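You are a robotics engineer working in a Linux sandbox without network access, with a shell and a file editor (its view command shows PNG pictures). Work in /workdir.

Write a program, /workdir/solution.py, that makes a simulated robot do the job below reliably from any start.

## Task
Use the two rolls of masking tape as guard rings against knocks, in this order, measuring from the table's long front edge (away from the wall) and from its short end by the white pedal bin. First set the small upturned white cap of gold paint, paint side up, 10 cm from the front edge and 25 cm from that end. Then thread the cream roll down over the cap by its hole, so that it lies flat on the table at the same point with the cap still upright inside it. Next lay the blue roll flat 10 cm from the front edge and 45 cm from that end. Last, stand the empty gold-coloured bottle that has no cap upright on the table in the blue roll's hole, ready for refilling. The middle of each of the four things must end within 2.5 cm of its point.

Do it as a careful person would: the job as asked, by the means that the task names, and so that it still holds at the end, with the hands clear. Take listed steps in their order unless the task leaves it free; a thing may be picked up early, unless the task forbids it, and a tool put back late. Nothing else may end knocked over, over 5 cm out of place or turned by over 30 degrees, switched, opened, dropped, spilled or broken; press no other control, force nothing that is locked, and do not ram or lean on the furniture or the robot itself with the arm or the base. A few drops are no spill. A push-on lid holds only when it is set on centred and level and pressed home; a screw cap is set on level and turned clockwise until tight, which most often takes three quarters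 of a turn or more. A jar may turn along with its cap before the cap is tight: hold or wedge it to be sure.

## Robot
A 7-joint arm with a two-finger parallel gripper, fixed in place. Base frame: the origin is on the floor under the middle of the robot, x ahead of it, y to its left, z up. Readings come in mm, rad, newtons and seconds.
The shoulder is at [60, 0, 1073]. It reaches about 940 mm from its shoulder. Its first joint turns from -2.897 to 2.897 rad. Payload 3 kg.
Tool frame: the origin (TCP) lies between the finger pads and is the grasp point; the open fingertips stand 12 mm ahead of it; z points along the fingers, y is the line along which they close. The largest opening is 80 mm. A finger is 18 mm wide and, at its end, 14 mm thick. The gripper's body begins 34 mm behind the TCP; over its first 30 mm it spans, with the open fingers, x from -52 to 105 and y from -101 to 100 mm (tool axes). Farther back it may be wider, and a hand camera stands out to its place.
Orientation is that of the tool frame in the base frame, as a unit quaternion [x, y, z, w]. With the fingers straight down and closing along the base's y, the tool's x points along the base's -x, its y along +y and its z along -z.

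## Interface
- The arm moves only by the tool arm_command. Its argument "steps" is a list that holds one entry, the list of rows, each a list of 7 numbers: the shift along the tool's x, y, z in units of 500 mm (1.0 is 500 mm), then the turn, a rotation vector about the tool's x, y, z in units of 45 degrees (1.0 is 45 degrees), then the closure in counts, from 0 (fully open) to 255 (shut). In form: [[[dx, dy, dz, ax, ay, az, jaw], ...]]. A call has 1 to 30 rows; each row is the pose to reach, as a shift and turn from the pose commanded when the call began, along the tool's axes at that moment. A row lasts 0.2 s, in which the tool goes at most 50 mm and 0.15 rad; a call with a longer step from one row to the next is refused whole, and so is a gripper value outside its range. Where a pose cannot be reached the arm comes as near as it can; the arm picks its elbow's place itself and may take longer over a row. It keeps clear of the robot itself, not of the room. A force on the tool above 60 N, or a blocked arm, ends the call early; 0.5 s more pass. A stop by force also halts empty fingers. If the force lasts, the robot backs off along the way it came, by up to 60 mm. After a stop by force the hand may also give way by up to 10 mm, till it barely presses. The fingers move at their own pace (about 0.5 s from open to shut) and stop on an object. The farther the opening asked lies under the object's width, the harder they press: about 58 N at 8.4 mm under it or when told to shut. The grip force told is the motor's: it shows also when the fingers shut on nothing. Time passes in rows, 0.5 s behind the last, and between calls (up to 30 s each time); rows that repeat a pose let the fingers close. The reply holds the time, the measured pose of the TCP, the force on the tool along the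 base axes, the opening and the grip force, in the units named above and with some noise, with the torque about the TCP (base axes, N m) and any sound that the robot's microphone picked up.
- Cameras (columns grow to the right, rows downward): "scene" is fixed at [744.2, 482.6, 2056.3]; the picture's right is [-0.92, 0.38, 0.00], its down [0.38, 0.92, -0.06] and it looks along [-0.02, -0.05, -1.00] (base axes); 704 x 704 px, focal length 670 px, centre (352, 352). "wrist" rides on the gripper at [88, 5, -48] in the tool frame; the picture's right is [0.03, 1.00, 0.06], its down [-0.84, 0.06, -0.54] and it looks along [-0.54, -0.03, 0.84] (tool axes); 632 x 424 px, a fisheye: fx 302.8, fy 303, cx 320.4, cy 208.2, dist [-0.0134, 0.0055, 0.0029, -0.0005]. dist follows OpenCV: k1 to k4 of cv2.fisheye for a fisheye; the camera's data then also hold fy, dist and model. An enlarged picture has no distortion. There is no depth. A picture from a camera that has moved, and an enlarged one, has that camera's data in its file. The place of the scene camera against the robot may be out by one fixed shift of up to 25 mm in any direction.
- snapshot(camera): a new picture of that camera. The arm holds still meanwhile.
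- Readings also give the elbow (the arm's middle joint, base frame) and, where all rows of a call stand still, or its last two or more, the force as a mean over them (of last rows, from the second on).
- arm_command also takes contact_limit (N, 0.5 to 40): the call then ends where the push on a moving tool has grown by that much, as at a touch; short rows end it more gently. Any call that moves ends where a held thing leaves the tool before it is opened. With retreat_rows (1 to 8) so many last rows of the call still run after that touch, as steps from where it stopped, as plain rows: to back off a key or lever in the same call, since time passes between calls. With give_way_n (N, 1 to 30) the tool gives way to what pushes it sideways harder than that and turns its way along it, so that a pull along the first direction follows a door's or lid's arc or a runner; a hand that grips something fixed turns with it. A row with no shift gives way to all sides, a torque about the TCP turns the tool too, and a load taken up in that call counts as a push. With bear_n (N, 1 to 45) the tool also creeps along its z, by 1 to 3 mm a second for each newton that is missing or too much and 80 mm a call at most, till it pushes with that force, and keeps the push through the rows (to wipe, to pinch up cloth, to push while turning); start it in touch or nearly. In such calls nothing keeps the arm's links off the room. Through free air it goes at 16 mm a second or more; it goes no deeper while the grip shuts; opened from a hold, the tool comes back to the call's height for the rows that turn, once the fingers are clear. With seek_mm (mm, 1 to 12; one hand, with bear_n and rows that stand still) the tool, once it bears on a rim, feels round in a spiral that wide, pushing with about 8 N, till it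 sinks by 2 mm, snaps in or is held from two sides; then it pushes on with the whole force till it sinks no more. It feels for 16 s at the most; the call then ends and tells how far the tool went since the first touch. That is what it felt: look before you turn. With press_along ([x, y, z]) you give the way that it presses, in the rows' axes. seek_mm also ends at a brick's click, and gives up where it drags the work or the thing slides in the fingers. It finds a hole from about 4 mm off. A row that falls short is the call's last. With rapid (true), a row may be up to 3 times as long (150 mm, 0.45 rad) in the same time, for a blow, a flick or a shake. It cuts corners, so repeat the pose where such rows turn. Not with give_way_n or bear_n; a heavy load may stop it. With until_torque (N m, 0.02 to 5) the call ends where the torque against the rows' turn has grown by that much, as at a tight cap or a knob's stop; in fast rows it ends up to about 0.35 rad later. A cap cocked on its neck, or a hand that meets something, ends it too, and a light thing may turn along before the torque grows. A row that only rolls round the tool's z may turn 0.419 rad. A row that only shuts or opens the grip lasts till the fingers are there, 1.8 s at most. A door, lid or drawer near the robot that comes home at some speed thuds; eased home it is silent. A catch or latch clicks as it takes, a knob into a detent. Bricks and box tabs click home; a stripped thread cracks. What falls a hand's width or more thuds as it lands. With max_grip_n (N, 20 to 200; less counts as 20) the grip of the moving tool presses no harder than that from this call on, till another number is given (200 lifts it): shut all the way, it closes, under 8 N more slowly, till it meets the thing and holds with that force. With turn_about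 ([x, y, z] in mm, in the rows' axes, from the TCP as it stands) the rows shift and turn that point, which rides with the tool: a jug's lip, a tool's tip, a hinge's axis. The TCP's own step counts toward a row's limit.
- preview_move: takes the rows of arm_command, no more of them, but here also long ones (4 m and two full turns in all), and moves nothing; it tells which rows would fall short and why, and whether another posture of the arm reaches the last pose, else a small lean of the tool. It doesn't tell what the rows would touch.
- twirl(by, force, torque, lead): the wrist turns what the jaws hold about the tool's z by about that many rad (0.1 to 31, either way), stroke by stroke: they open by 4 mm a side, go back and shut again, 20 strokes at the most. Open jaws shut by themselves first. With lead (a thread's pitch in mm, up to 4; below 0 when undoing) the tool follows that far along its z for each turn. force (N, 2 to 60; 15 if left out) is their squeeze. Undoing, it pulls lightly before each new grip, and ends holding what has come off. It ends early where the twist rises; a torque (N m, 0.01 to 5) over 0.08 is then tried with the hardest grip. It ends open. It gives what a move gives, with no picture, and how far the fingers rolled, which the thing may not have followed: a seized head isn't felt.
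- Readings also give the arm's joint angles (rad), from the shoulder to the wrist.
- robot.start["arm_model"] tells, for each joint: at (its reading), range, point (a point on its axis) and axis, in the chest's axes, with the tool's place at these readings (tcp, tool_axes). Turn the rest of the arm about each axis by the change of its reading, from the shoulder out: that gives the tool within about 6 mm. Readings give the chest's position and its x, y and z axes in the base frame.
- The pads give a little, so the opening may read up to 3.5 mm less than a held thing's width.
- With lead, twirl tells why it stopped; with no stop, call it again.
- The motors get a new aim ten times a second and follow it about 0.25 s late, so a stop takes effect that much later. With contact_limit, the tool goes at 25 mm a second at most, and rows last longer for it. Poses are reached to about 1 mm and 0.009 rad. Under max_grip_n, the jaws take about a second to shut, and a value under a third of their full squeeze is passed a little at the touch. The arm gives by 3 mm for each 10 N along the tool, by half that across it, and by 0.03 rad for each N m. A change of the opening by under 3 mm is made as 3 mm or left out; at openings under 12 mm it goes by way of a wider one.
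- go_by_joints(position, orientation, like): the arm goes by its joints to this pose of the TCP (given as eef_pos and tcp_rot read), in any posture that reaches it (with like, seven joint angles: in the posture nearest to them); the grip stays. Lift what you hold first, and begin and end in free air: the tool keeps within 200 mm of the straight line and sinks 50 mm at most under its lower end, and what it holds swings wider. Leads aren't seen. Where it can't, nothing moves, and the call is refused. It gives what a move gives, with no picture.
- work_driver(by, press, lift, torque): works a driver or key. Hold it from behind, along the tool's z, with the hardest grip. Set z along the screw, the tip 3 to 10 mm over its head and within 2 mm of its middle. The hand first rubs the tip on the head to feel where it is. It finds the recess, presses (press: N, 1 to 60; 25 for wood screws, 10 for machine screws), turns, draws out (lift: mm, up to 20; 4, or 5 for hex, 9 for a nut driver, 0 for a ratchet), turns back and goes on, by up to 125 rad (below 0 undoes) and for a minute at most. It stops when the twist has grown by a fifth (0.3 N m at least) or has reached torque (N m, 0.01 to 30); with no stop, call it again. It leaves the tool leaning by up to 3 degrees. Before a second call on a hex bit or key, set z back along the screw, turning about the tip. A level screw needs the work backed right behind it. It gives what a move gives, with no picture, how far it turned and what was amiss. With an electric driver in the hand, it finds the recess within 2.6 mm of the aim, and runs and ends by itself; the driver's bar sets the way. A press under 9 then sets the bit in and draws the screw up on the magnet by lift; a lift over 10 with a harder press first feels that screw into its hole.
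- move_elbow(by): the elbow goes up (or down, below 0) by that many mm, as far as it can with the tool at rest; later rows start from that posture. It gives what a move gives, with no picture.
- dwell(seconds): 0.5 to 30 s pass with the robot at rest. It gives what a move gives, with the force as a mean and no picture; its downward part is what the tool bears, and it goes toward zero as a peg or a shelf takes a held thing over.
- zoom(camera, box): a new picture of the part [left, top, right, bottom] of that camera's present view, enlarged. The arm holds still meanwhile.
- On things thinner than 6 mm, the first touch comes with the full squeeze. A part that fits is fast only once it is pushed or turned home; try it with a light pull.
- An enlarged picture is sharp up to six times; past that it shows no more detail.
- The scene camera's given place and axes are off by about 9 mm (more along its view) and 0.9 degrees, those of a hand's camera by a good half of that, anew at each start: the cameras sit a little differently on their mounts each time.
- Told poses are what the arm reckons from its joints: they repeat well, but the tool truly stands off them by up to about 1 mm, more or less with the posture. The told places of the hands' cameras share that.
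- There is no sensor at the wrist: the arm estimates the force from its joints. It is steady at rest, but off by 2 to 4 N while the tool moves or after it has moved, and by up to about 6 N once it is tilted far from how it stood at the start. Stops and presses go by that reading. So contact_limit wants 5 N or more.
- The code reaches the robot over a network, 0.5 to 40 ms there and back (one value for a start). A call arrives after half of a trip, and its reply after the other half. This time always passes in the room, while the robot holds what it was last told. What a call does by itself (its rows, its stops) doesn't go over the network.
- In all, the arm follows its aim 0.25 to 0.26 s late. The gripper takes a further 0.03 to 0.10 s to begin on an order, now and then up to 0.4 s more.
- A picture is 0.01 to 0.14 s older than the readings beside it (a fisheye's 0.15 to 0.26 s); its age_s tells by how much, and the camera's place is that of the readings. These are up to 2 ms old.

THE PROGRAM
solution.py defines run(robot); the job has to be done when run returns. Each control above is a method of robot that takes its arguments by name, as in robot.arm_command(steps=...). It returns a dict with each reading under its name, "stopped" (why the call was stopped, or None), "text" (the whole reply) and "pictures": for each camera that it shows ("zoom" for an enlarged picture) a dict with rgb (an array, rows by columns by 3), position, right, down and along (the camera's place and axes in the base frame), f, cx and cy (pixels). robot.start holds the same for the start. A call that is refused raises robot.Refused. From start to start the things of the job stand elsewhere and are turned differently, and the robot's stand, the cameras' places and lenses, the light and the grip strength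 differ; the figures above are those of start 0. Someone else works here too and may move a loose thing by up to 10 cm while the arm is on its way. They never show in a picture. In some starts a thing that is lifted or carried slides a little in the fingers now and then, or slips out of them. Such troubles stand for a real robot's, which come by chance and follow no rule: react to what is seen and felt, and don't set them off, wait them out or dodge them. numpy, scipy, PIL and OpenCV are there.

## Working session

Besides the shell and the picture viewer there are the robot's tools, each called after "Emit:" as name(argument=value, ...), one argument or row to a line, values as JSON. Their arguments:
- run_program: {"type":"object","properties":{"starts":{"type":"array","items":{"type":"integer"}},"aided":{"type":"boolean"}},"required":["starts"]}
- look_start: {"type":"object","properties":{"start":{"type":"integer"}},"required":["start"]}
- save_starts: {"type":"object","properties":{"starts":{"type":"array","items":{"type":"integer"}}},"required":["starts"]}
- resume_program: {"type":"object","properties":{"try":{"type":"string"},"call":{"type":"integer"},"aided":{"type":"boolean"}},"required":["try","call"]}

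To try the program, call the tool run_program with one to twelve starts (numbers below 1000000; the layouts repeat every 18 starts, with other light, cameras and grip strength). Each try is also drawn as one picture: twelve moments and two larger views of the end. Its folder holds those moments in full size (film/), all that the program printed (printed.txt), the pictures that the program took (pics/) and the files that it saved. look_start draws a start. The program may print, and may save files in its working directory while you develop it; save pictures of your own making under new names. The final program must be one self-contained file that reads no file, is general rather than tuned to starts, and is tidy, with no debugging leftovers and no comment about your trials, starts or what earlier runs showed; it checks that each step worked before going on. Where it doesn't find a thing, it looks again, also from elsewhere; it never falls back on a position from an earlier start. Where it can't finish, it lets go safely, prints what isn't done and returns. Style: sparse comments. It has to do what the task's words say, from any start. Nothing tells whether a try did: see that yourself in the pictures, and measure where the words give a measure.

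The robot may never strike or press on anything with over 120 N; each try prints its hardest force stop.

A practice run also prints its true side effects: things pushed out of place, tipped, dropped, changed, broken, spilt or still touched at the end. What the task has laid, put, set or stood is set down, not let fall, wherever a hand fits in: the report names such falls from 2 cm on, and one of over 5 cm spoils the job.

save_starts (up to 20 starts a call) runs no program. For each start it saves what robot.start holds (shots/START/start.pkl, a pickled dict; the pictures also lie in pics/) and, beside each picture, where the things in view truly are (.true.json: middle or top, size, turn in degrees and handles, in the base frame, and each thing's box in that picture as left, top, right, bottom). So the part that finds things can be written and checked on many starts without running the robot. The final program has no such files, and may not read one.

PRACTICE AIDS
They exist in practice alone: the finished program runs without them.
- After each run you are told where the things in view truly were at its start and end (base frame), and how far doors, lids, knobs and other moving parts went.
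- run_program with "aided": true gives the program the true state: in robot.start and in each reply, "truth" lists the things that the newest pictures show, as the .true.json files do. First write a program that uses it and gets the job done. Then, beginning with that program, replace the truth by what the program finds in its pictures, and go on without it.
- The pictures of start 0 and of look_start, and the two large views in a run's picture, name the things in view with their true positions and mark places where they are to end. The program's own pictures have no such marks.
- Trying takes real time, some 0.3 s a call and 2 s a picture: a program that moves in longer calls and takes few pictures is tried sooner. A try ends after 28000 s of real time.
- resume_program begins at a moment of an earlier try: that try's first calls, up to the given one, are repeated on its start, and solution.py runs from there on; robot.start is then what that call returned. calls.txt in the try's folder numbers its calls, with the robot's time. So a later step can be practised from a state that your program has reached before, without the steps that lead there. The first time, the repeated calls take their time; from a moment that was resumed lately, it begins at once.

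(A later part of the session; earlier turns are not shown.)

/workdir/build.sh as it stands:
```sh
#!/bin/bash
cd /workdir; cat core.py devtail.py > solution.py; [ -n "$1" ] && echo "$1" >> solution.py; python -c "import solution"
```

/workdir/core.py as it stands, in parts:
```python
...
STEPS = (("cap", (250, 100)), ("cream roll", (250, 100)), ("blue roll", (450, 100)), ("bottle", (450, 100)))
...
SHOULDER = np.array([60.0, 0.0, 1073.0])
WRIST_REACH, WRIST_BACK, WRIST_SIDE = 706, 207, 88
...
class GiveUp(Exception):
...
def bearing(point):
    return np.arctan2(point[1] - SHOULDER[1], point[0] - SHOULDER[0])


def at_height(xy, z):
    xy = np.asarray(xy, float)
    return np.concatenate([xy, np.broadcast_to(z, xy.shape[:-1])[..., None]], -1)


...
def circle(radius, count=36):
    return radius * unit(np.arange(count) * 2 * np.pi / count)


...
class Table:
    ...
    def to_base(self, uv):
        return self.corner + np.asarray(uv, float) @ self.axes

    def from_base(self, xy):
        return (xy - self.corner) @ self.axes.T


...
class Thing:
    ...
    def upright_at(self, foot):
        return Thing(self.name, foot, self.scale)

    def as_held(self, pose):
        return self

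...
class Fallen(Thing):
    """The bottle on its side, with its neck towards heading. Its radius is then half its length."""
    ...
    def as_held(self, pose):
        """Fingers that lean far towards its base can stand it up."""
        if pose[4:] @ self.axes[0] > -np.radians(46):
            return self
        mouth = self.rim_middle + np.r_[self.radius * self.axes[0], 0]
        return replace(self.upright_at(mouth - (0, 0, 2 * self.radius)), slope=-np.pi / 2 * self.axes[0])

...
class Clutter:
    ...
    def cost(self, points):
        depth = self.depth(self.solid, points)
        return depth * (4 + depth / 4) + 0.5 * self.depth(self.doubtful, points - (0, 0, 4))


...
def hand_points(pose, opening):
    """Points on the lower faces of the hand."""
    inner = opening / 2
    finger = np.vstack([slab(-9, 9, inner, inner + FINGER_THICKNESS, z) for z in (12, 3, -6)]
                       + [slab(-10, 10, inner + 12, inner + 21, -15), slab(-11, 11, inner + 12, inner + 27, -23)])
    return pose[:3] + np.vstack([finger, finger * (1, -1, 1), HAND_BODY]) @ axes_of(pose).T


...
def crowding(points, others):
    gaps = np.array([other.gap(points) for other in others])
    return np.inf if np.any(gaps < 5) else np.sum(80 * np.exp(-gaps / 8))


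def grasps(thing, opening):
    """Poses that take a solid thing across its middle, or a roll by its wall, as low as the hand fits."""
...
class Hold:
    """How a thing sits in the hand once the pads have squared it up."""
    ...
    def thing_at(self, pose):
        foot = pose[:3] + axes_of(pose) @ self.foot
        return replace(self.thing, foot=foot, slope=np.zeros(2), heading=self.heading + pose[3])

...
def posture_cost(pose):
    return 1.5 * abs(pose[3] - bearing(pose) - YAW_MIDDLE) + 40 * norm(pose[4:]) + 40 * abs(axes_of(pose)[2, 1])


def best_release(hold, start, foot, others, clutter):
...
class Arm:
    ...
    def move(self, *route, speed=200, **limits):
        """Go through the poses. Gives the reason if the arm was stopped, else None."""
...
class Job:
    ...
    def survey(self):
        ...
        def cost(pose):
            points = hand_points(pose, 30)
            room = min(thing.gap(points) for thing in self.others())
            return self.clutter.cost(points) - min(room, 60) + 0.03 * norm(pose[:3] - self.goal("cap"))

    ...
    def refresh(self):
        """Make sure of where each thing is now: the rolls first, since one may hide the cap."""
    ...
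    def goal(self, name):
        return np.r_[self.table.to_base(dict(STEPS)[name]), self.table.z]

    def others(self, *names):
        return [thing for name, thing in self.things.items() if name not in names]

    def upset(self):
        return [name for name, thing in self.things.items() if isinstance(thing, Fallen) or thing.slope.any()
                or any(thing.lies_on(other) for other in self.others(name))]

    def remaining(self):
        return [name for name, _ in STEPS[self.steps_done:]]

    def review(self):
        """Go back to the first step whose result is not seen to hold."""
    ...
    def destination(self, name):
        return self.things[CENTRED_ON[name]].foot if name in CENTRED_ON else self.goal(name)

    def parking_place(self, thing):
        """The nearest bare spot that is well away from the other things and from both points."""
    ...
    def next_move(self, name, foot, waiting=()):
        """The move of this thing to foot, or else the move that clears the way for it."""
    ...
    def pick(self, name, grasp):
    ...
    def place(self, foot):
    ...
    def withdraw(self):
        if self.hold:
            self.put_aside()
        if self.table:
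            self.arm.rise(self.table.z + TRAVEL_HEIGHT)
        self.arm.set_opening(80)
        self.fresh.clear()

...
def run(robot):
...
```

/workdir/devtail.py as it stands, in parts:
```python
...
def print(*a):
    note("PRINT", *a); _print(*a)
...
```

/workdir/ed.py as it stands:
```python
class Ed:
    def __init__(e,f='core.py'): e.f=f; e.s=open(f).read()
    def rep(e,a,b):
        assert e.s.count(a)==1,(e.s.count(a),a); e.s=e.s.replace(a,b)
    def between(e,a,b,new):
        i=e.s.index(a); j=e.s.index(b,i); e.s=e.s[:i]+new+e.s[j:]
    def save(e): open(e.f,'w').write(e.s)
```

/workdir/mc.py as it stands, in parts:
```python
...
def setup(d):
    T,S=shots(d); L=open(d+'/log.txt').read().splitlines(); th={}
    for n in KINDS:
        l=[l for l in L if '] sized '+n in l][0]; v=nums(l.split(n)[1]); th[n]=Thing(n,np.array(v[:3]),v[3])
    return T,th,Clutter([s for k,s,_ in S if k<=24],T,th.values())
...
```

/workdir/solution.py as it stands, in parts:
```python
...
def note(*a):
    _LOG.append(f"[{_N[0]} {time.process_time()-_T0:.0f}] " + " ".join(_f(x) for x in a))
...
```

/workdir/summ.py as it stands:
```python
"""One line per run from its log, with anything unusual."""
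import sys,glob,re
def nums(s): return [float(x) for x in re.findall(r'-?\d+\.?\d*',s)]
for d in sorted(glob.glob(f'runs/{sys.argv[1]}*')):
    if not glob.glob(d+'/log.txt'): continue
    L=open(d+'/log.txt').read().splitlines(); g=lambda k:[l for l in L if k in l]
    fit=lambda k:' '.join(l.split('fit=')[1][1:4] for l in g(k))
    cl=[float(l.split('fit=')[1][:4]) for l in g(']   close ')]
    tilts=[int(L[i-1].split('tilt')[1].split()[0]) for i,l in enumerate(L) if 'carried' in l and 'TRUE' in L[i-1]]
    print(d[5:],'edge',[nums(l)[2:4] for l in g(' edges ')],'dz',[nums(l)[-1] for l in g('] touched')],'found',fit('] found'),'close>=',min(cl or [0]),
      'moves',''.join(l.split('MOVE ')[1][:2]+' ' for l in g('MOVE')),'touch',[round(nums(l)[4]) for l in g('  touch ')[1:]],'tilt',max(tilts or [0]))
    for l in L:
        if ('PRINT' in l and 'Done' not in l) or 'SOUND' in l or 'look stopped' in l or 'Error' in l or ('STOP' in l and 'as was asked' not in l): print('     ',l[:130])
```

```bash
cd /workdir && cat > /tmp/d.py <<'EOF'
import sys; sys.path.insert(0,'/workdir')
from mc import *
def case(st,uv,rel,done):
    d=[d for d in sorted(glob.glob(f'runs/00[56]_start{st}')+glob.glob(f'runs/02[0-3]_start{st}'))][-1]
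    T,th,C=setup(d); j=Job.__new__(Job); j.table,j.clutter,j.things,j.failed_grasps,j.steps_done=T,C,dict(th),[],done
    for n,_ in STEPS[:done]: j.things[n]=j.things[n].upright_at(j.goal(n))
    xy=T.to_base(uv); j.things['bottle']=Fallen('bottle',np.r_[xy,T.z],1,heading=bearing(xy)+np.radians(rel))
    print('--',st,{n:T.from_base(t.xy).round() for n,t in j.things.items()})
    builtins.note=lambda *a:print('   ',*a)
    for k in range(3):
        if not j.upset(): break
        foot=j.parking_place(j.things['bottle']); print(' park',T.from_base(foot[:2]),round(norm(foot[:2]-SHOULDER[:2])))
        try: name,g,foot=j.next_move('bottle',foot)
        except GiveUp as e: print(e); break
        h=Hold(j.things[name],g); c,r=best_release(h,g,foot,j.others(name),C); t=j.things[name]=h.thing_at(r)
        print(' ',name,g[3:],type(t).__name__,round(np.degrees(t.heading-bearing(t.xy))%360),c)
    builtins.note=lambda *a:None
case(40,(471,134),353,1); case(41,(502,219),141,2); case(14,(361,197),54,2); case(44,(382,179),82,1); case(12,(434,107),275,1); case(38,(435,208),129,1)
EOF
python /tmp/d.py | uniq
```

```text
-- 40 {'cap': array([250., 100.]), 'cream roll': array([147., 235.]), 'blue roll': array([654., 171.]), 'bottle': array([471., 134.])}
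 park [780.  70.] 851
    grasp cost bottle 183.79350091726482
  bottle [0.71 0.2  0.17] Fallen 26 71.70081126890615
 park [760.  70.] 834
    grasp cost bottle 177.4103602797207
  bottle [0.97 0.21 0.3 ] Fallen 55 54.403353025206656
 park [780.  90.] 861
    grasp cost bottle 189.03003589367466
  bottle [1.5  0.03 0.47] Fallen 40 69.5967262317433
-- 41 {'cap': array([250., 100.]), 'cream roll': array([250., 100.]), 'blue roll': array([711., 139.]), 'bottle': array([502., 219.])}
 park [ 80. 190.] 526
    grasp cost bottle 130.77007084038928
  bottle [3.2 0.  0. ] Fallen 125 18.02067018419267
 park [ 80. 170.] 507
    grasp cost bottle 89.90558550085346
  bottle [3.47 0.79 0.27] Thing 287 45.698532467826254
-- 14 {'cap': array([250., 100.]), 'cream roll': array([250., 100.]), 'blue roll': array([702., 144.]), 'bottle': array([361., 197.])}
 park [80. 90.] 348
    grasp cost bottle 111.09250657607102
  bottle [1.76 0.   0.  ] Fallen 135 8.891760964219085
 park [ 80. 190.] 445
    grasp cost bottle 119.64156373339436
  bottle [0.46 0.   0.  ] Fallen 131 16.981715387251764
 park [ 80. 190.] 445
    grasp cost bottle 129.18082010769905
  bottle [3.6 0.  0. ] Fallen 131 16.700679721298748
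-- 44 {'cap': array([250., 100.]), 'cream roll': array([106., 228.]), 'blue roll': array([622., 206.]), 'bottle': array([382., 179.])}
 park [780.  70.] 914
    grasp cost bottle inf
the hand has no way to move the bottle
-- 12 {'cap': array([250., 100.]), 'cream roll': array([ 95., 185.]), 'blue roll': array([632.,  85.]), 'bottle': array([434., 107.])}
 park [740. 210.] 908
    grasp cost bottle inf
the hand has no way to move the bottle
-- 38 {'cap': array([250., 100.]), 'cream roll': array([ 37., 195.]), 'blue roll': array([571., 117.]), 'bottle': array([435., 208.])}
 park [780.  70.] 898
    grasp cost bottle inf
the hand has no way to move the bottle
```

```bash
cd /workdir && cat > /tmp/e.py <<'EOF'
from ed import Ed
e=Ed()
e.rep("100 * stays_fallen","150 * stays_fallen")
e.between('''            far = max(0, norm(foot''','''    def next_move''','''            return tight + 10 * self.clutter.cost(points) + 0.3 * norm(foot[:2] - thing.xy)

        spots = self.table.to_base(list(itertools.product(range(80, 800, 20), range(70, 220, 20))))
        return min((np.r_[xy, self.table.z] for xy in spots if norm(xy - SHOULDER[:2]) < EASY_REACH), key=cost)

''')
e.rep("WRIST_REACH, WRIST_BACK","EASY_REACH = 750\nWRIST_REACH, WRIST_BACK")
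e.save()
EOF
PYTHONPATH=/workdir python /tmp/e.py; time OMP_NUM_THREADS=1 timeout 575 python mc.py fall 8 | awk '$(NF-1)<800 || NR<4'
```

```text
[0, 1, 2, 3, 4, 5, 6, 7, 8, 9, 10, 11, 12, 13, 14, 15, 16, 17]
[('ca cr bo bo ', 50), ('ca bo bo ', 27), ('ca cr bo ', 17), ('ca cr GIVEUP the bottle', 13), ('ca bo ', 6), ('ca GIVEUP the bottle', 5), ('ca cr bo bo bo bo bo bo bo LOOP', 5), ('ca bo bo bo bo bo bo bo bo LOOP', 4)] 144
37 bad 18 give up
ca cr bo!34  start13 bottle [450. 268.] 740 162
ca bo!30 bo  start13 bottle [329. 258.] 669 278
ca bo!34  start40 bottle [455. 256.] 717 140
ca cr bo bo bo bo bo bo bo LOOP start41 bottle [502. 219.] 771 141
ca cr bo bo bo bo bo bo bo LOOP start41 bottle [503. 224.] 775 112
ca bo bo bo bo bo bo bo bo LOOP start46 bottle [639.  85.] 689 141
ca bo bo bo bo bo bo bo bo LOOP start46 bottle [574.  72.] 627 231
ca bo bo bo!10  start12 bottle [434. 107.] 604 275
ca bo bo!10  start12 bottle [389. 146.] 601 320
ca cr bo bo bo!9  start14 bottle [211. 289.] 580 245
ca cr bo bo bo bo bo bo bo LOOP start14 bottle [184. 226.] 512 134
ca bo bo!9  start14 bottle [336. 232.] 595 319
ca cr bo bo bo bo bo bo bo LOOP start14 bottle [361. 197.] 583 54
ca cr bo!30 bo  start15 bottle [386. 256.] 690 300
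ca bo bo bo bo bo bo bo bo LOOP start15 bottle [376. 174.] 619 86
ca cr bo!27 bo  start15 bottle [291. 338.] 708 35
ca bo bo bo bo bo bo bo bo LOOP start38 bottle [515. 277.] 780 165
ca cr bo bo bo bo bo bo bo LOOP start38 bottle [474. 177.] 683 343
real	2m48.614s
user	5m29.873s
sys	0m1.796s
```

```bash
cd /workdir && sed -i '$d' /tmp/d.py && cat >> /tmp/d.py <<'EOF'
    t=j.things['bottle']
    if isinstance(t,Fallen):
        for g in grasps(t,57):
            if not isinstance(t.as_held(g),Fallen):
                p=hand_points(g,57); print('  B',g,crowding(p,j.others('bottle')),C.cost(p),posture_cost(g),best_release(Hold(t,g),g,j.parking_place(t),j.others('bottle'),C)[0])
case(46,(639,85),141,1); case(14,(361,197),54,2); case(15,(376,174),86,1); case(38,(474,177),343,2); case(41,(503,224),112,2)
EOF
python /tmp/d.py | grep -v "grasp cost"
```

```text
-- 46 {'cap': array([250., 100.]), 'cream roll': array([ 80., 197.]), 'blue roll': array([624., 190.]), 'bottle': array([639.,  85.])}
 park [700.  70.] 736
  bottle [-0.07  0.    0.  ] Fallen 144 14.873765151064145
 park [700.  70.] 736
  bottle [-0.07  0.    0.  ] Fallen 144 14.873765151064141
 park [700.  70.] 736
  bottle [-0.07  0.    0.  ] Fallen 144 14.873765151064145
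  B [667.06 389.94 791.1    3.08   0.84  -0.06] inf 8.656751899189999 36.08882584367411 44.345097934571186
-- 14 {'cap': array([250., 100.]), 'cream roll': array([250., 100.]), 'blue roll': array([702., 144.]), 'bottle': array([361., 197.])}
 park [80. 90.] 348
  bottle [1.76 0.   0.  ] Fallen 135 8.891760964219085
 park [ 80. 190.] 445
  bottle [0.46 0.   0.  ] Fallen 131 16.981715387251764
 park [ 80. 190.] 445
  bottle [3.6 0.  0. ] Fallen 131 16.700679721298748
  B [159.64 421.7  786.6    3.6    0.75   0.37] 0.00025923278518559783 4.197882946325592 35.72005452952472 225.6136772092279
-- 15 {'cap': array([250., 100.]), 'cream roll': array([ 92., 207.]), 'blue roll': array([644., 154.]), 'bottle': array([376., 174.])}
 park [320. 210.] 613
  bottle [2.28 0.   0.  ] Fallen 80 26.468791322854994
 park [320. 210.] 613
  bottle [2.28 0.   0.  ] Fallen 80 26.468791322854994
 park [320. 210.] 613
  bottle [2.28 0.   0.  ] Fallen 80 26.468791322854994
-- 38 {'cap': array([250., 100.]), 'cream roll': array([250., 100.]), 'blue roll': array([571., 117.]), 'bottle': array([474., 177.])}
 park [80. 70.] 351
  bottle [3.56 0.   0.  ] Fallen 150 10.417557386585703
 park [80. 90.] 369
  bottle [0.68 0.   0.  ] Fallen 149 4.75727985948189
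 park [80. 90.] 369
  bottle [3.82 0.65 0.53] Thing 200 34.9430849097015
-- 41 {'cap': array([250., 100.]), 'cream roll': array([250., 100.]), 'blue roll': array([711., 139.]), 'bottle': array([503., 224.])}
 park [ 80. 210.] 545
  bottle [2.7 0.  0. ] Fallen 80 56.93080560139742
 park [ 80. 210.] 545
  bottle [2.7 0.  0. ] Fallen 80 54.825681674822555
 park [ 80. 210.] 545
  bottle [2.7 0.  0. ] Fallen 80 54.825681674822555
```

```bash
cd /workdir && cat > /tmp/e.py <<'EOF'
from ed import Ed
e=Ed()
e.rep('''            return tight + 10 * self.clutter.cost(points) + 0.3 * norm(foot[:2] - thing.xy)
''','''            hand_room = foot + at_height(np.vstack([circle(70), circle(105)]), 25)
            return tight + 10 * self.clutter.cost(np.vstack([points, hand_room])) + 0.3 * norm(foot[:2] - thing.xy)
''')
e.rep('''        return min((np.r_[xy, self.table.z] for xy in spots if norm(xy - SHOULDER[:2]) < EASY_REACH), key=cost)
''','''        spots = spots[(norm(spots - SHOULDER[:2], axis=1) < EASY_REACH) & (norm(spots - thing.xy, axis=1) > 60)]
        return min(at_height(spots, self.table.z), key=cost)
''')
e.save()
EOF
PYTHONPATH=/workdir python /tmp/e.py; time OMP_NUM_THREADS=1 timeout 575 python mc.py fall 8 | awk '$(NF-1)<800 || NR<4'; ./build.sh 'KNOCK = 1'
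```

```text
[0, 1, 2, 3, 4, 5, 6, 7, 8, 9, 10, 11, 12, 13, 14, 15, 16, 17]
[('ca cr bo bo ', 52), ('ca bo bo ', 27), ('ca cr bo ', 17), ('ca cr GIVEUP the bottle', 13), ('ca bo ', 6), ('ca GIVEUP the bottle', 5), ('ca cr bo bo bo ', 5), ('ca bo bo bo ', 4)] 144
29 bad 20 give up
ca cr bo!34  start13 bottle [450. 268.] 740 162
ca bo!30 bo  start13 bottle [329. 258.] 669 278
ca bo!34  start40 bottle [455. 256.] 717 140
ca bo bo bo bo bo bo bo bo LOOP start46 bottle [639.  85.] 689 141
ca bo bo bo bo bo bo bo bo LOOP start46 bottle [574.  72.] 627 231
ca cr bo!30 bo  start15 bottle [386. 256.] 690 300
ca cr bo!27 bo  start15 bottle [291. 338.] 708 35
ca cr bo bo bo bo bo bo bo LOOP start38 bottle [474. 177.] 683 343
ca bo GIVEUP cream roll start45 bottle [262. 192.] 591 191
ca bo GIVEUP cream roll start45 bottle [291. 267.] 670 218
real	2m52.381s
user	5m30.748s
sys	0m2.582s
```

Emit:
run_program(
  starts=[36,44,42,45],
  aided=true,
)

```text
start 36: the program ran to its end; ended at 333 s after 191 calls; force stops 0; side effects: none; picture: runs/026_start36/film.png
truly, at the start (base frame, mm): upturned cap of gold paint middle [448.0, 531.0, 767.0], turned -178.0 degrees; bare front strip top [855.0, 471.0, 758.0], turned 3.0 degrees; masking tape middle [296.0, 513.0, 771.0], turned 91.0 degrees; masking tape middle [738.0, 466.0, 771.0], turned -120.0 degrees; empty uncapped paint bottle middle [613.0, 551.0, 806.0], turned 102.0 degrees
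truly, at the end (base frame, mm): upturned cap of gold paint middle [319.0, 417.0, 767.0], turned -178.0 degrees; bare front strip top [855.0, 471.0, 758.0], turned 3.0 degrees; masking tape middle [311.0, 415.0, 771.0], turned 47.0 degrees; masking tape middle [527.0, 427.0, 771.0], turned -120.0 degrees; empty uncapped paint bottle middle [527.0, 427.0, 806.0], turned 172.0 degrees; turntable plate middle [468.0, 703.0, 801.0], turned to 0.0 degrees (shut 0.0, open 360.0); turntable stand middle [468.0, 703.0, 775.0], turned 5.0 degrees; white mixing cup middle [647.0, 699.0, 774.0], turned -11.0 degrees; wooden stir stick middle [236.0, 601.0, 759.0], turned 17.0 degrees; stubby yellow brush middle [223.0, 678.0, 764.0], turned -5.0 degrees; gold paint bottle cap middle [597.0, 847.0, 850.0], turned 56.0 degrees; blue mixing cup middle [369.0, 802.0, 774.0], turned -42.0 degrees; fine black brush middle [233.0, 716.0, 761.0], turned 2.0 degrees; gold paint bottle middle [597.0, 847.0, 806.0], turned 56.0 degrees
truly, parts that move: turntable plate turns from 0 (shut) to 360 (open) degrees: 0 at the start, 0 to 0 on the way, 0 at the end
Done: the cap stands in the cream roll and the bottle in the blue roll, each at its point.

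start 44: the program ran to its end; ended at 909 s after 496 calls; force stops 0; side effects: spent bottle tipped; picture: runs/026_start44/film.png
truly, at the start (base frame, mm): upturned cap of gold paint middle [750.0, -138.0, 777.0], turned 132.0 degrees; bare front strip top [900.0, -413.0, 767.0], turned -51.0 degrees; masking tape middle [560.0, 177.0, 780.0], turned 60.0 degrees; masking tape middle [865.0, -240.0, 780.0], turned -160.0 degrees; empty uncapped paint bottle middle [754.0, -67.0, 815.0], turned -45.0 degrees; wooden stir stick middle [647.0, 134.0, 768.0], turned -100.0 degrees; stubby yellow brush middle [717.0, 175.0, 774.0], turned -72.0 degrees; fine black brush middle [726.0, 254.0, 770.0], turned -52.0 degrees; wide red brush middle [789.0, 243.0, 772.0], turned -47.0 degrees; sanding block middle [800.0, 364.0, 782.0], turned 33.0 degrees; turntable plate middle [864.0, 32.0, 810.0], turned to -0.0 degrees (shut 0.0, open 360.0); sponge middle [879.0, 273.0, 783.0]
truly, at the end (base frame, mm): upturned cap of gold paint middle [745.0, -144.0, 777.0], turned 130.0 degrees; bare front strip top [900.0, -413.0, 767.0], turned -51.0 degrees; masking tape middle [560.0, 177.0, 780.0], turned 60.0 degrees; masking tape middle [865.0, -240.0, 780.0], turned -160.0 degrees; empty uncapped paint bottle middle [886.0, -77.0, 786.0], turned 29.0 degrees; turntable plate middle [864.0, 32.0, 810.0], turned to -4.6 degrees (shut 0.0, open 360.0); white mixing cup middle [996.0, -71.0, 784.0], turned -81.0 degrees; gold paint bottle cap middle [1041.0, 1.0, 859.0], turned -55.0 degrees; gold paint bottle middle [1041.0, 1.0, 815.0], turned -55.0 degrees; black timer case middle [1083.0, -209.0, 811.0], turned -91.0 degrees; stubby yellow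 brush middle [717.0, 175.0, 774.0], turned -72.0 degrees; rinse jar middle [1059.0, 175.0, 812.0], turned -52.0 degrees; blue mixing cup middle [979.0, 218.0, 784.0], turned -58.0 degrees; wooden stir stick middle [647.0, 134.0, 768.0], turned -100.0 degrees; wide red brush middle [789.0, 243.0, 772.0], turned -47.0 degrees; turquoise paint bottle cap middle [1175.0, 92.0, 859.0], turned -106.0 degrees
truly, parts that move: turntable plate turns from 0 (shut) to 360 (open) degrees: -0 at the start, -5 to 1 on the way, -4.6 at the end
Starting again with the bottle: the fingers met something on the way down.
Starting again with the bottle: the fingers met something on the way down.
Starting again with the bottle: the fingers met something on the way down.
Starting again with the bottle: the fingers met something on the way down.
Starting again with the bottle: the fingers met something on the way down.
Starting again with the bottle: the fingers met something on the way down.
Starting again with the bottle: the fingers met something on the way down.
Starting again with the bottle: the fingers met something on the way down.
Starting again with the bottle: the fingers met something on the way down.
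Starting again with the bottle: the fingers met something on the way down.
Starting again with the bottle: the fingers met something on the way down.
Starting again with the bottle: the fingers met something on the way down.
Starting again with the bottle: the fingers met something on the way down.
Starting again with the bottle: the fingers met something on the way down.
Starting again with the bottle: the fingers met something on the way down.
Starting again with the bottle: the fingers met something on the way down.
Starting again with the bottle: the fingers met something on the way down.
Starting again with the bottle: the fingers met something on the way down.
Starting again with the bottle: the fingers met something on the way down.
Starting again with the bottle: the fingers met something on the way down.
Starting again with the bottle: the bottle is not where it was.
Starting again with the bottle: the fingers met something on the way down.
Starting again with the bottle: the fingers met something on the way down.
Starting again with the bottle: the fingers met something on the way down.
Stopped: too many attempts. Not done: cap, cream roll, blue roll, bottle.

start 42: the program ran to its end; ended at 378 s after 196 calls; force stops 0; side effects: none; picture: runs/026_start42/film.png
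truly, at the start (base frame, mm): upturned cap of gold paint middle [412.0, 470.0, 764.0], turned 143.0 degrees; bare front strip top [808.0, 412.0, 755.0], turned 1.0 degrees; masking tape middle [104.0, 505.0, 768.0], turned 27.0 degrees; masking tape middle [499.0, 419.0, 768.0], turned -88.0 degrees; empty uncapped paint bottle middle [620.0, 518.0, 803.0], turned -59.0 degrees; wooden stir stick middle [200.0, 559.0, 756.0], turned -39.0 degrees; turntable plate middle [441.0, 646.0, 798.0], turned to 0.0 degrees (shut 0.0, open 360.0); stubby yellow brush middle [216.0, 638.0, 761.0], turned 4.0 degrees; turntable stand middle [441.0, 646.0, 772.0], turned 10.0 degrees; fine black brush middle [173.0, 680.0, 758.0], turned 0.0 degrees; wide red brush middle [172.0, 725.0, 760.0], turned 4.0 degrees; white mixing cup middle [601.0, 592.0, 771.0], turned -54.0 degrees; blue mixing cup middle [376.0, 816.0, 771.0], turned 49.0 degrees; gold paint bottle cap middle [547.0, 790.0, 847.0], turned -31.0 degrees
truly, at the end (base frame, mm): upturned cap of gold paint middle [279.0, 377.0, 764.0], turned 144.0 degrees; bare front strip top [808.0, 412.0, 755.0], turned 1.0 degrees; masking tape middle [276.0, 366.0, 768.0], turned 27.0 degrees; masking tape middle [479.0, 380.0, 768.0], turned -90.0 degrees; empty uncapped paint bottle middle [478.0, 378.0, 803.0], turned -143.0 degrees; turntable plate middle [441.0, 646.0, 798.0], turned to 0.0 degrees (shut 0.0, open 360.0); white mixing cup middle [601.0, 592.0, 771.0], turned -54.0 degrees; turntable stand middle [441.0, 646.0, 772.0], turned 10.0 degrees; wooden stir stick middle [200.0, 559.0, 756.0], turned -39.0 degrees; stubby yellow brush middle [216.0, 638.0, 761.0], turned 4.0 degrees; gold paint bottle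 cap middle [547.0, 790.0, 847.0], turned -31.0 degrees; gold paint bottle middle [547.0, 790.0, 803.0], turned -31.0 degrees
truly, parts that move: turntable plate turns from 0 (shut) to 360 (open) degrees: 0 at the start, 0 to 0 on the way, 0 at the end
Starting again with the bottle: it met something on the way down.
Done: the cap stands in the cream roll and the bottle in the blue roll, each at its point.

start 45: the program ran to its end; ended at 369 s after 209 calls; force stops 0; side effects: none; picture: runs/026_start45/film.png
truly, at the start (base frame, mm): upturned cap of gold paint middle [477.0, 421.0, 775.0], turned 72.0 degrees; bare front strip top [868.0, 461.0, 766.0], turned 1.0 degrees; masking tape middle [213.0, 517.0, 778.0], turned 173.0 degrees; masking tape middle [616.0, 466.0, 778.0], turned 83.0 degrees; empty uncapped paint bottle middle [339.0, 557.0, 813.0], turned 162.0 degrees
truly, at the end (base frame, mm): upturned cap of gold paint middle [338.0, 423.0, 775.0], turned 72.0 degrees; bare front strip top [868.0, 461.0, 766.0], turned 1.0 degrees; masking tape middle [345.0, 417.0, 778.0], turned 174.0 degrees; masking tape middle [539.0, 427.0, 778.0], turned 51.0 degrees; empty uncapped paint bottle middle [539.0, 427.0, 813.0], turned 27.0 degrees; turntable plate middle [482.0, 688.0, 808.0], turned to 0.0 degrees (shut 0.0, open 360.0); turntable stand middle [482.0, 688.0, 783.0], turned 36.0 degrees; white mixing cup middle [661.0, 669.0, 782.0], turned -10.0 degrees; wooden stir stick middle [262.0, 622.0, 766.0], turned -18.0 degrees; stubby yellow brush middle [242.0, 661.0, 772.0], turned -2.0 degrees; gold paint bottle cap middle [610.0, 844.0, 858.0], turned 52.0 degrees; blue mixing cup middle [403.0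, 805.0, 782.0], turned -47.0 degrees; fine black brush middle [270.0, 731.0, 768.0], turned 4.0 degrees; gold paint bottle middle [610.0, 844.0, 814.0], turned 52.0 degrees
truly, parts that move: turntable plate turns from 0 (shut) to 360 (open) degrees: 0 at the start, 0 to 0 on the way, 0 at the end
Done: the cap stands in the cream roll and the bottle in the blue roll, each at its point.
```

```bash
cd /workdir && python summ.py 026 | grep -v "left the tool" | uniq | head -30
```

```text
026_start36 edge [[3.89, 7.87]] dz [-0.61] found .80 .94 .93 .82 close>= 0.79 moves bo bo ca cr bl bo  touch [0, -2, 0, 0, 0, 0] tilt 90
026_start42 edge [[3.96, 7.47]] dz [0.43] found .82 .94 .94 .85 close>= 0.79 moves bo bo ca cr bl bo  touch [17, 16, 3, 0, 0, 0, 0] tilt 97
      [77 63] PRINT Starting again with the bottle: it met something on the way down.
026_start44 edge [[3.66, 8.35]] dz [0.83] found .83 .95 .93 .85 close>= 0.35 moves bo bo bo bo bo bo bo bo bo bo bo bo bo bo bo bo bo bo bo bo bo bo bo bo  touch [] tilt 0
      [57 31] PRINT Starting again with the bottle: the fingers met something on the way down.
      [76 39] PRINT Starting again with the bottle: the fingers met something on the way down.
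      [95 46] PRINT Starting again with the bottle: the fingers met something on the way down.
      [114 54] PRINT Starting again with the bottle: the fingers met something on the way down.
      [133 62] PRINT Starting again with the bottle: the fingers met something on the way down.
      [152 69] PRINT Starting again with the bottle: the fingers met something on the way down.
      [171 77] PRINT Starting again with the bottle: the fingers met something on the way down.
      [190 85] PRINT Starting again with the bottle: the fingers met something on the way down.
      [209 92] PRINT Starting again with the bottle: the fingers met something on the way down.
      [228 100] PRINT Starting again with the bottle: the fingers met something on the way down.
      [247 107] PRINT Starting again with the bottle: the fingers met something on the way down.
      [266 115] PRINT Starting again with the bottle: the fingers met something on the way down.
      [285 122] PRINT Starting again with the bottle: the fingers met something on the way down.
      [304 130] PRINT Starting again with the bottle: the fingers met something on the way down.
      [323 138] PRINT Starting again with the bottle: the fingers met something on the way down.
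      [342 146] PRINT Starting again with the bottle: the fingers met something on the way down.
      [361 154] PRINT Starting again with the bottle: the fingers met something on the way down.
      [380 161] PRINT Starting again with the bottle: the fingers met something on the way down.
      [399 169] PRINT Starting again with the bottle: the fingers met something on the way down.
      [418 177] PRINT Starting again with the bottle: the fingers met something on the way down.
      [436 184] PRINT Starting again with the bottle: the bottle is not where it was.
      [455 192] PRINT Starting again with the bottle: the fingers met something on the way down.
      [474 200] PRINT Starting again with the bottle: the fingers met something on the way down.
      [493 207] PRINT Starting again with the bottle: the fingers met something on the way down.
      [496 207] PRINT Stopped: too many attempts. Not done: cap, cream roll, blue roll, bottle.
026_start45 edge [[4.19, 9.14]] dz [-1.35] found .85 .96 .95 .86 close>= 0.79 moves bo bo bo ca cr bl bo  touch [0, -1, 0, 0, 0, 0, 0] tilt 90
```

```bash
cd /workdir && grep -B1 -A200 KNOCKED runs/026_start42/log.txt | sed '/MOVE cap/,$d' | grep -v "view\|STOP\|carried" | cut -c1-130 | head -24; echo; grep -B1 -A40 KNOCKED runs/026_start44/log.txt | grep -v "view\|STOP\|carried" | cut -c1-130 | head -14
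```

```text
[39 21]     TRUE bottle [691. 425. 773.] tilt 90 tool [106.73 -88.76 142.25] 
[39 21] KNOCKED 232.18
[40 21]     TRUE bottle [702. 421. 773.] tilt 90 tool [ 105.36 -100.38  144.44] 
[50 28] refound bottle [702.47 419.57 755.3 ] s=0.984 fit=0.62 FALLEN 247
[62 62] grasp cost bottle 157.38
[62 62] MOVE bottle [711.7  440.61 770.8    1.17   0.     0.  ] [708.33 354.99 755.3 ]
[65 62]   close bottle [701.77 418.87 755.3 ] s=0.984 fit=0.82 FALLEN 247 [-0.7  0. ]
[68 63]   close bottle [701.18 418.42 755.3 ] s=0.984 fit=0.80 FALLEN 247 [-0.7 -0.7]
[69 63]   at grasp [-0.47 -0.11 -0.3   0.    0.    0.  ] 56.60
[72 63]   gripped 35.70 5.00 36.41
[72 63]   route [ 0.  0. 25.  0.  0.  0.] [731.52 352.03 770.6   -0.15   0.     0.  ]
[73 63]     TRUE bottle [701. 421. 798.] tilt 90 tool [22.18  0.64 -2.4 ] 
[74 63]     TRUE bottle [713. 359. 776.] tilt 97 tool [18.21  1.32 20.2 ] 
[75 63]     TRUE bottle [714. 356. 776.] tilt 97 tool [17.47  1.34 19.7 ] 
[77 63]     TRUE bottle [714. 356. 773.] tilt 90 tool [18.51  0.6  14.4 ] 
[77 63]   touch [ 0.68  0.57 16.8  -0.01  0.    0.  ]
[77 63] PRINT Starting again with the bottle: it met something on the way down.
[78 63]   touch [-0.1 -0.1 16.3  0.   0.   0. ]
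[88 64] grasp cost bottle 70.35
[88 64] MOVE bottle [693.4  358.86 776.11   3.     0.83  -0.12] [666.73 434.18 755.3 ]
[91 64]   close bottle [715.23 355.58 755.3 ] s=0.984 fit=0.85 FALLEN 172 [ 4.2 -0.7]
[94 64]   close bottle [716.62 354.8  755.3 ] s=0.984 fit=0.81 FALLEN 172 [ 5.6 -1.4]
[95 65]   at grasp [-0.1  -0.   -0.01  0.01  0.    0.  ] 55.90
[98 65]   gripped 35.70 5.40 36.41

[39 24]     TRUE bottle [896. -72. 786.] tilt 90 tool [-133.74  -21.74  161.85] 
[39 24] KNOCKED 296.07
[40 24]     TRUE bottle [886. -77. 786.] tilt 90 tool [-123.33  -24.3   161.35] 
[50 31] refound bottle [890.56 -86.02 767.1 ] s=1.000 fit=0.69 FALLEN 301
[50 31] grasp cost bottle 379.25
[50 31] MOVE bottle [889.71 -84.62 790.09   2.11   0.3   -0.49] [419.51  98.55 767.1 ]
[53 31]   close bottle [886.36 -79.72 767.1 ] s=1.000 fit=0.83 FALLEN 301 [-4.2  6.3]
[56 31]   close bottle [885.35 -78.5  767.1 ] s=1.000 fit=0.90 FALLEN 301 [-4.9  7.7]
[57 31]   at grasp [ 0.49  0.12 14.21  0.   -0.    0.  ] 57.00
[57 31] PRINT Starting again with the bottle: the fingers met something on the way down.
[69 38] refound bottle [887.95 -82.12 767.1 ] s=1.000 fit=0.72 FALLEN 300
[69 38] grasp cost bottle 498.94
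[69 38] MOVE bottle [887.07 -80.59 791.95   2.09   0.31  -0.54] [419.51  98.55 767.1 ]
```

```bash
cd /workdir && cat > /tmp/e.py <<'EOF'
from ed import Ed
e=Ed()
e.rep('''                stopped = self.move(pose)
                if stopped: note("look stopped", stopped)
''','''                self.move(pose)
                if norm(self.pose[:3] - pose[:3]) > 6: note("look stopped", self.pose - pose)
''')
e.rep('''        if self.hold:
            note("  carried"''','''        if self.hold: note("  carried"''')
e.between('    def work(self):','def run(robot):','''    def make_a_move(self):
        name = next((name for name in self.upset() if self.things[name].hole), self.remaining()[0])
        foot = self.parking_place(self.things[name]) if name in self.upset() else self.destination(name)
        name, grasp, foot = self.next_move(name, foot)
        note("MOVE", name, grasp, foot)
        try:
            self.pick(name, grasp)
            self.place(foot)
            if name == self.remaining()[0]:
                self.steps_done += 1
        except Setback as setback:
            print(f"Starting again with the {name}: {setback}.")
            self.failed_grasps.append(grasp)
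        self.withdraw()

    def work(self):
        self.survey()
        for _ in range(MOST_MOVES):
            self.make_a_move()
            self.refresh()
            self.review()
            if not self.remaining():
                return
            if len(self.failed_grasps) >= MOST_SETBACKS:
                break
        raise GiveUp("too many attempts")


''')
e.rep("ROUGH_TABLE_HEIGHT = 760\n","MOST_MOVES, MOST_SETBACKS = 24, 9\nROUGH_TABLE_HEIGHT = 760\n")
e.save()
EOF
PYTHONPATH=/workdir python /tmp/e.py; cat > final.sh <<'EOF'
#!/bin/bash
cd /workdir; grep -v '\bnote(' core.py > solution.py; python -c "import solution"; python -m pyflakes solution.py 2>/dev/null; awk 'length>120{print FILENAME": "FNR" long"}' solution.py
EOF
chmod +x final.sh; ./final.sh; ./build.sh; grep -n "carried" runs/026_start42/log.txt | head -3
```

```text
solution.py: 861 long
52:[73 63]   carried None 35.70 5.10
56:[75 63]   carried None 35.00 1.10
78:[99 65]   carried None 35.70 5.20
```

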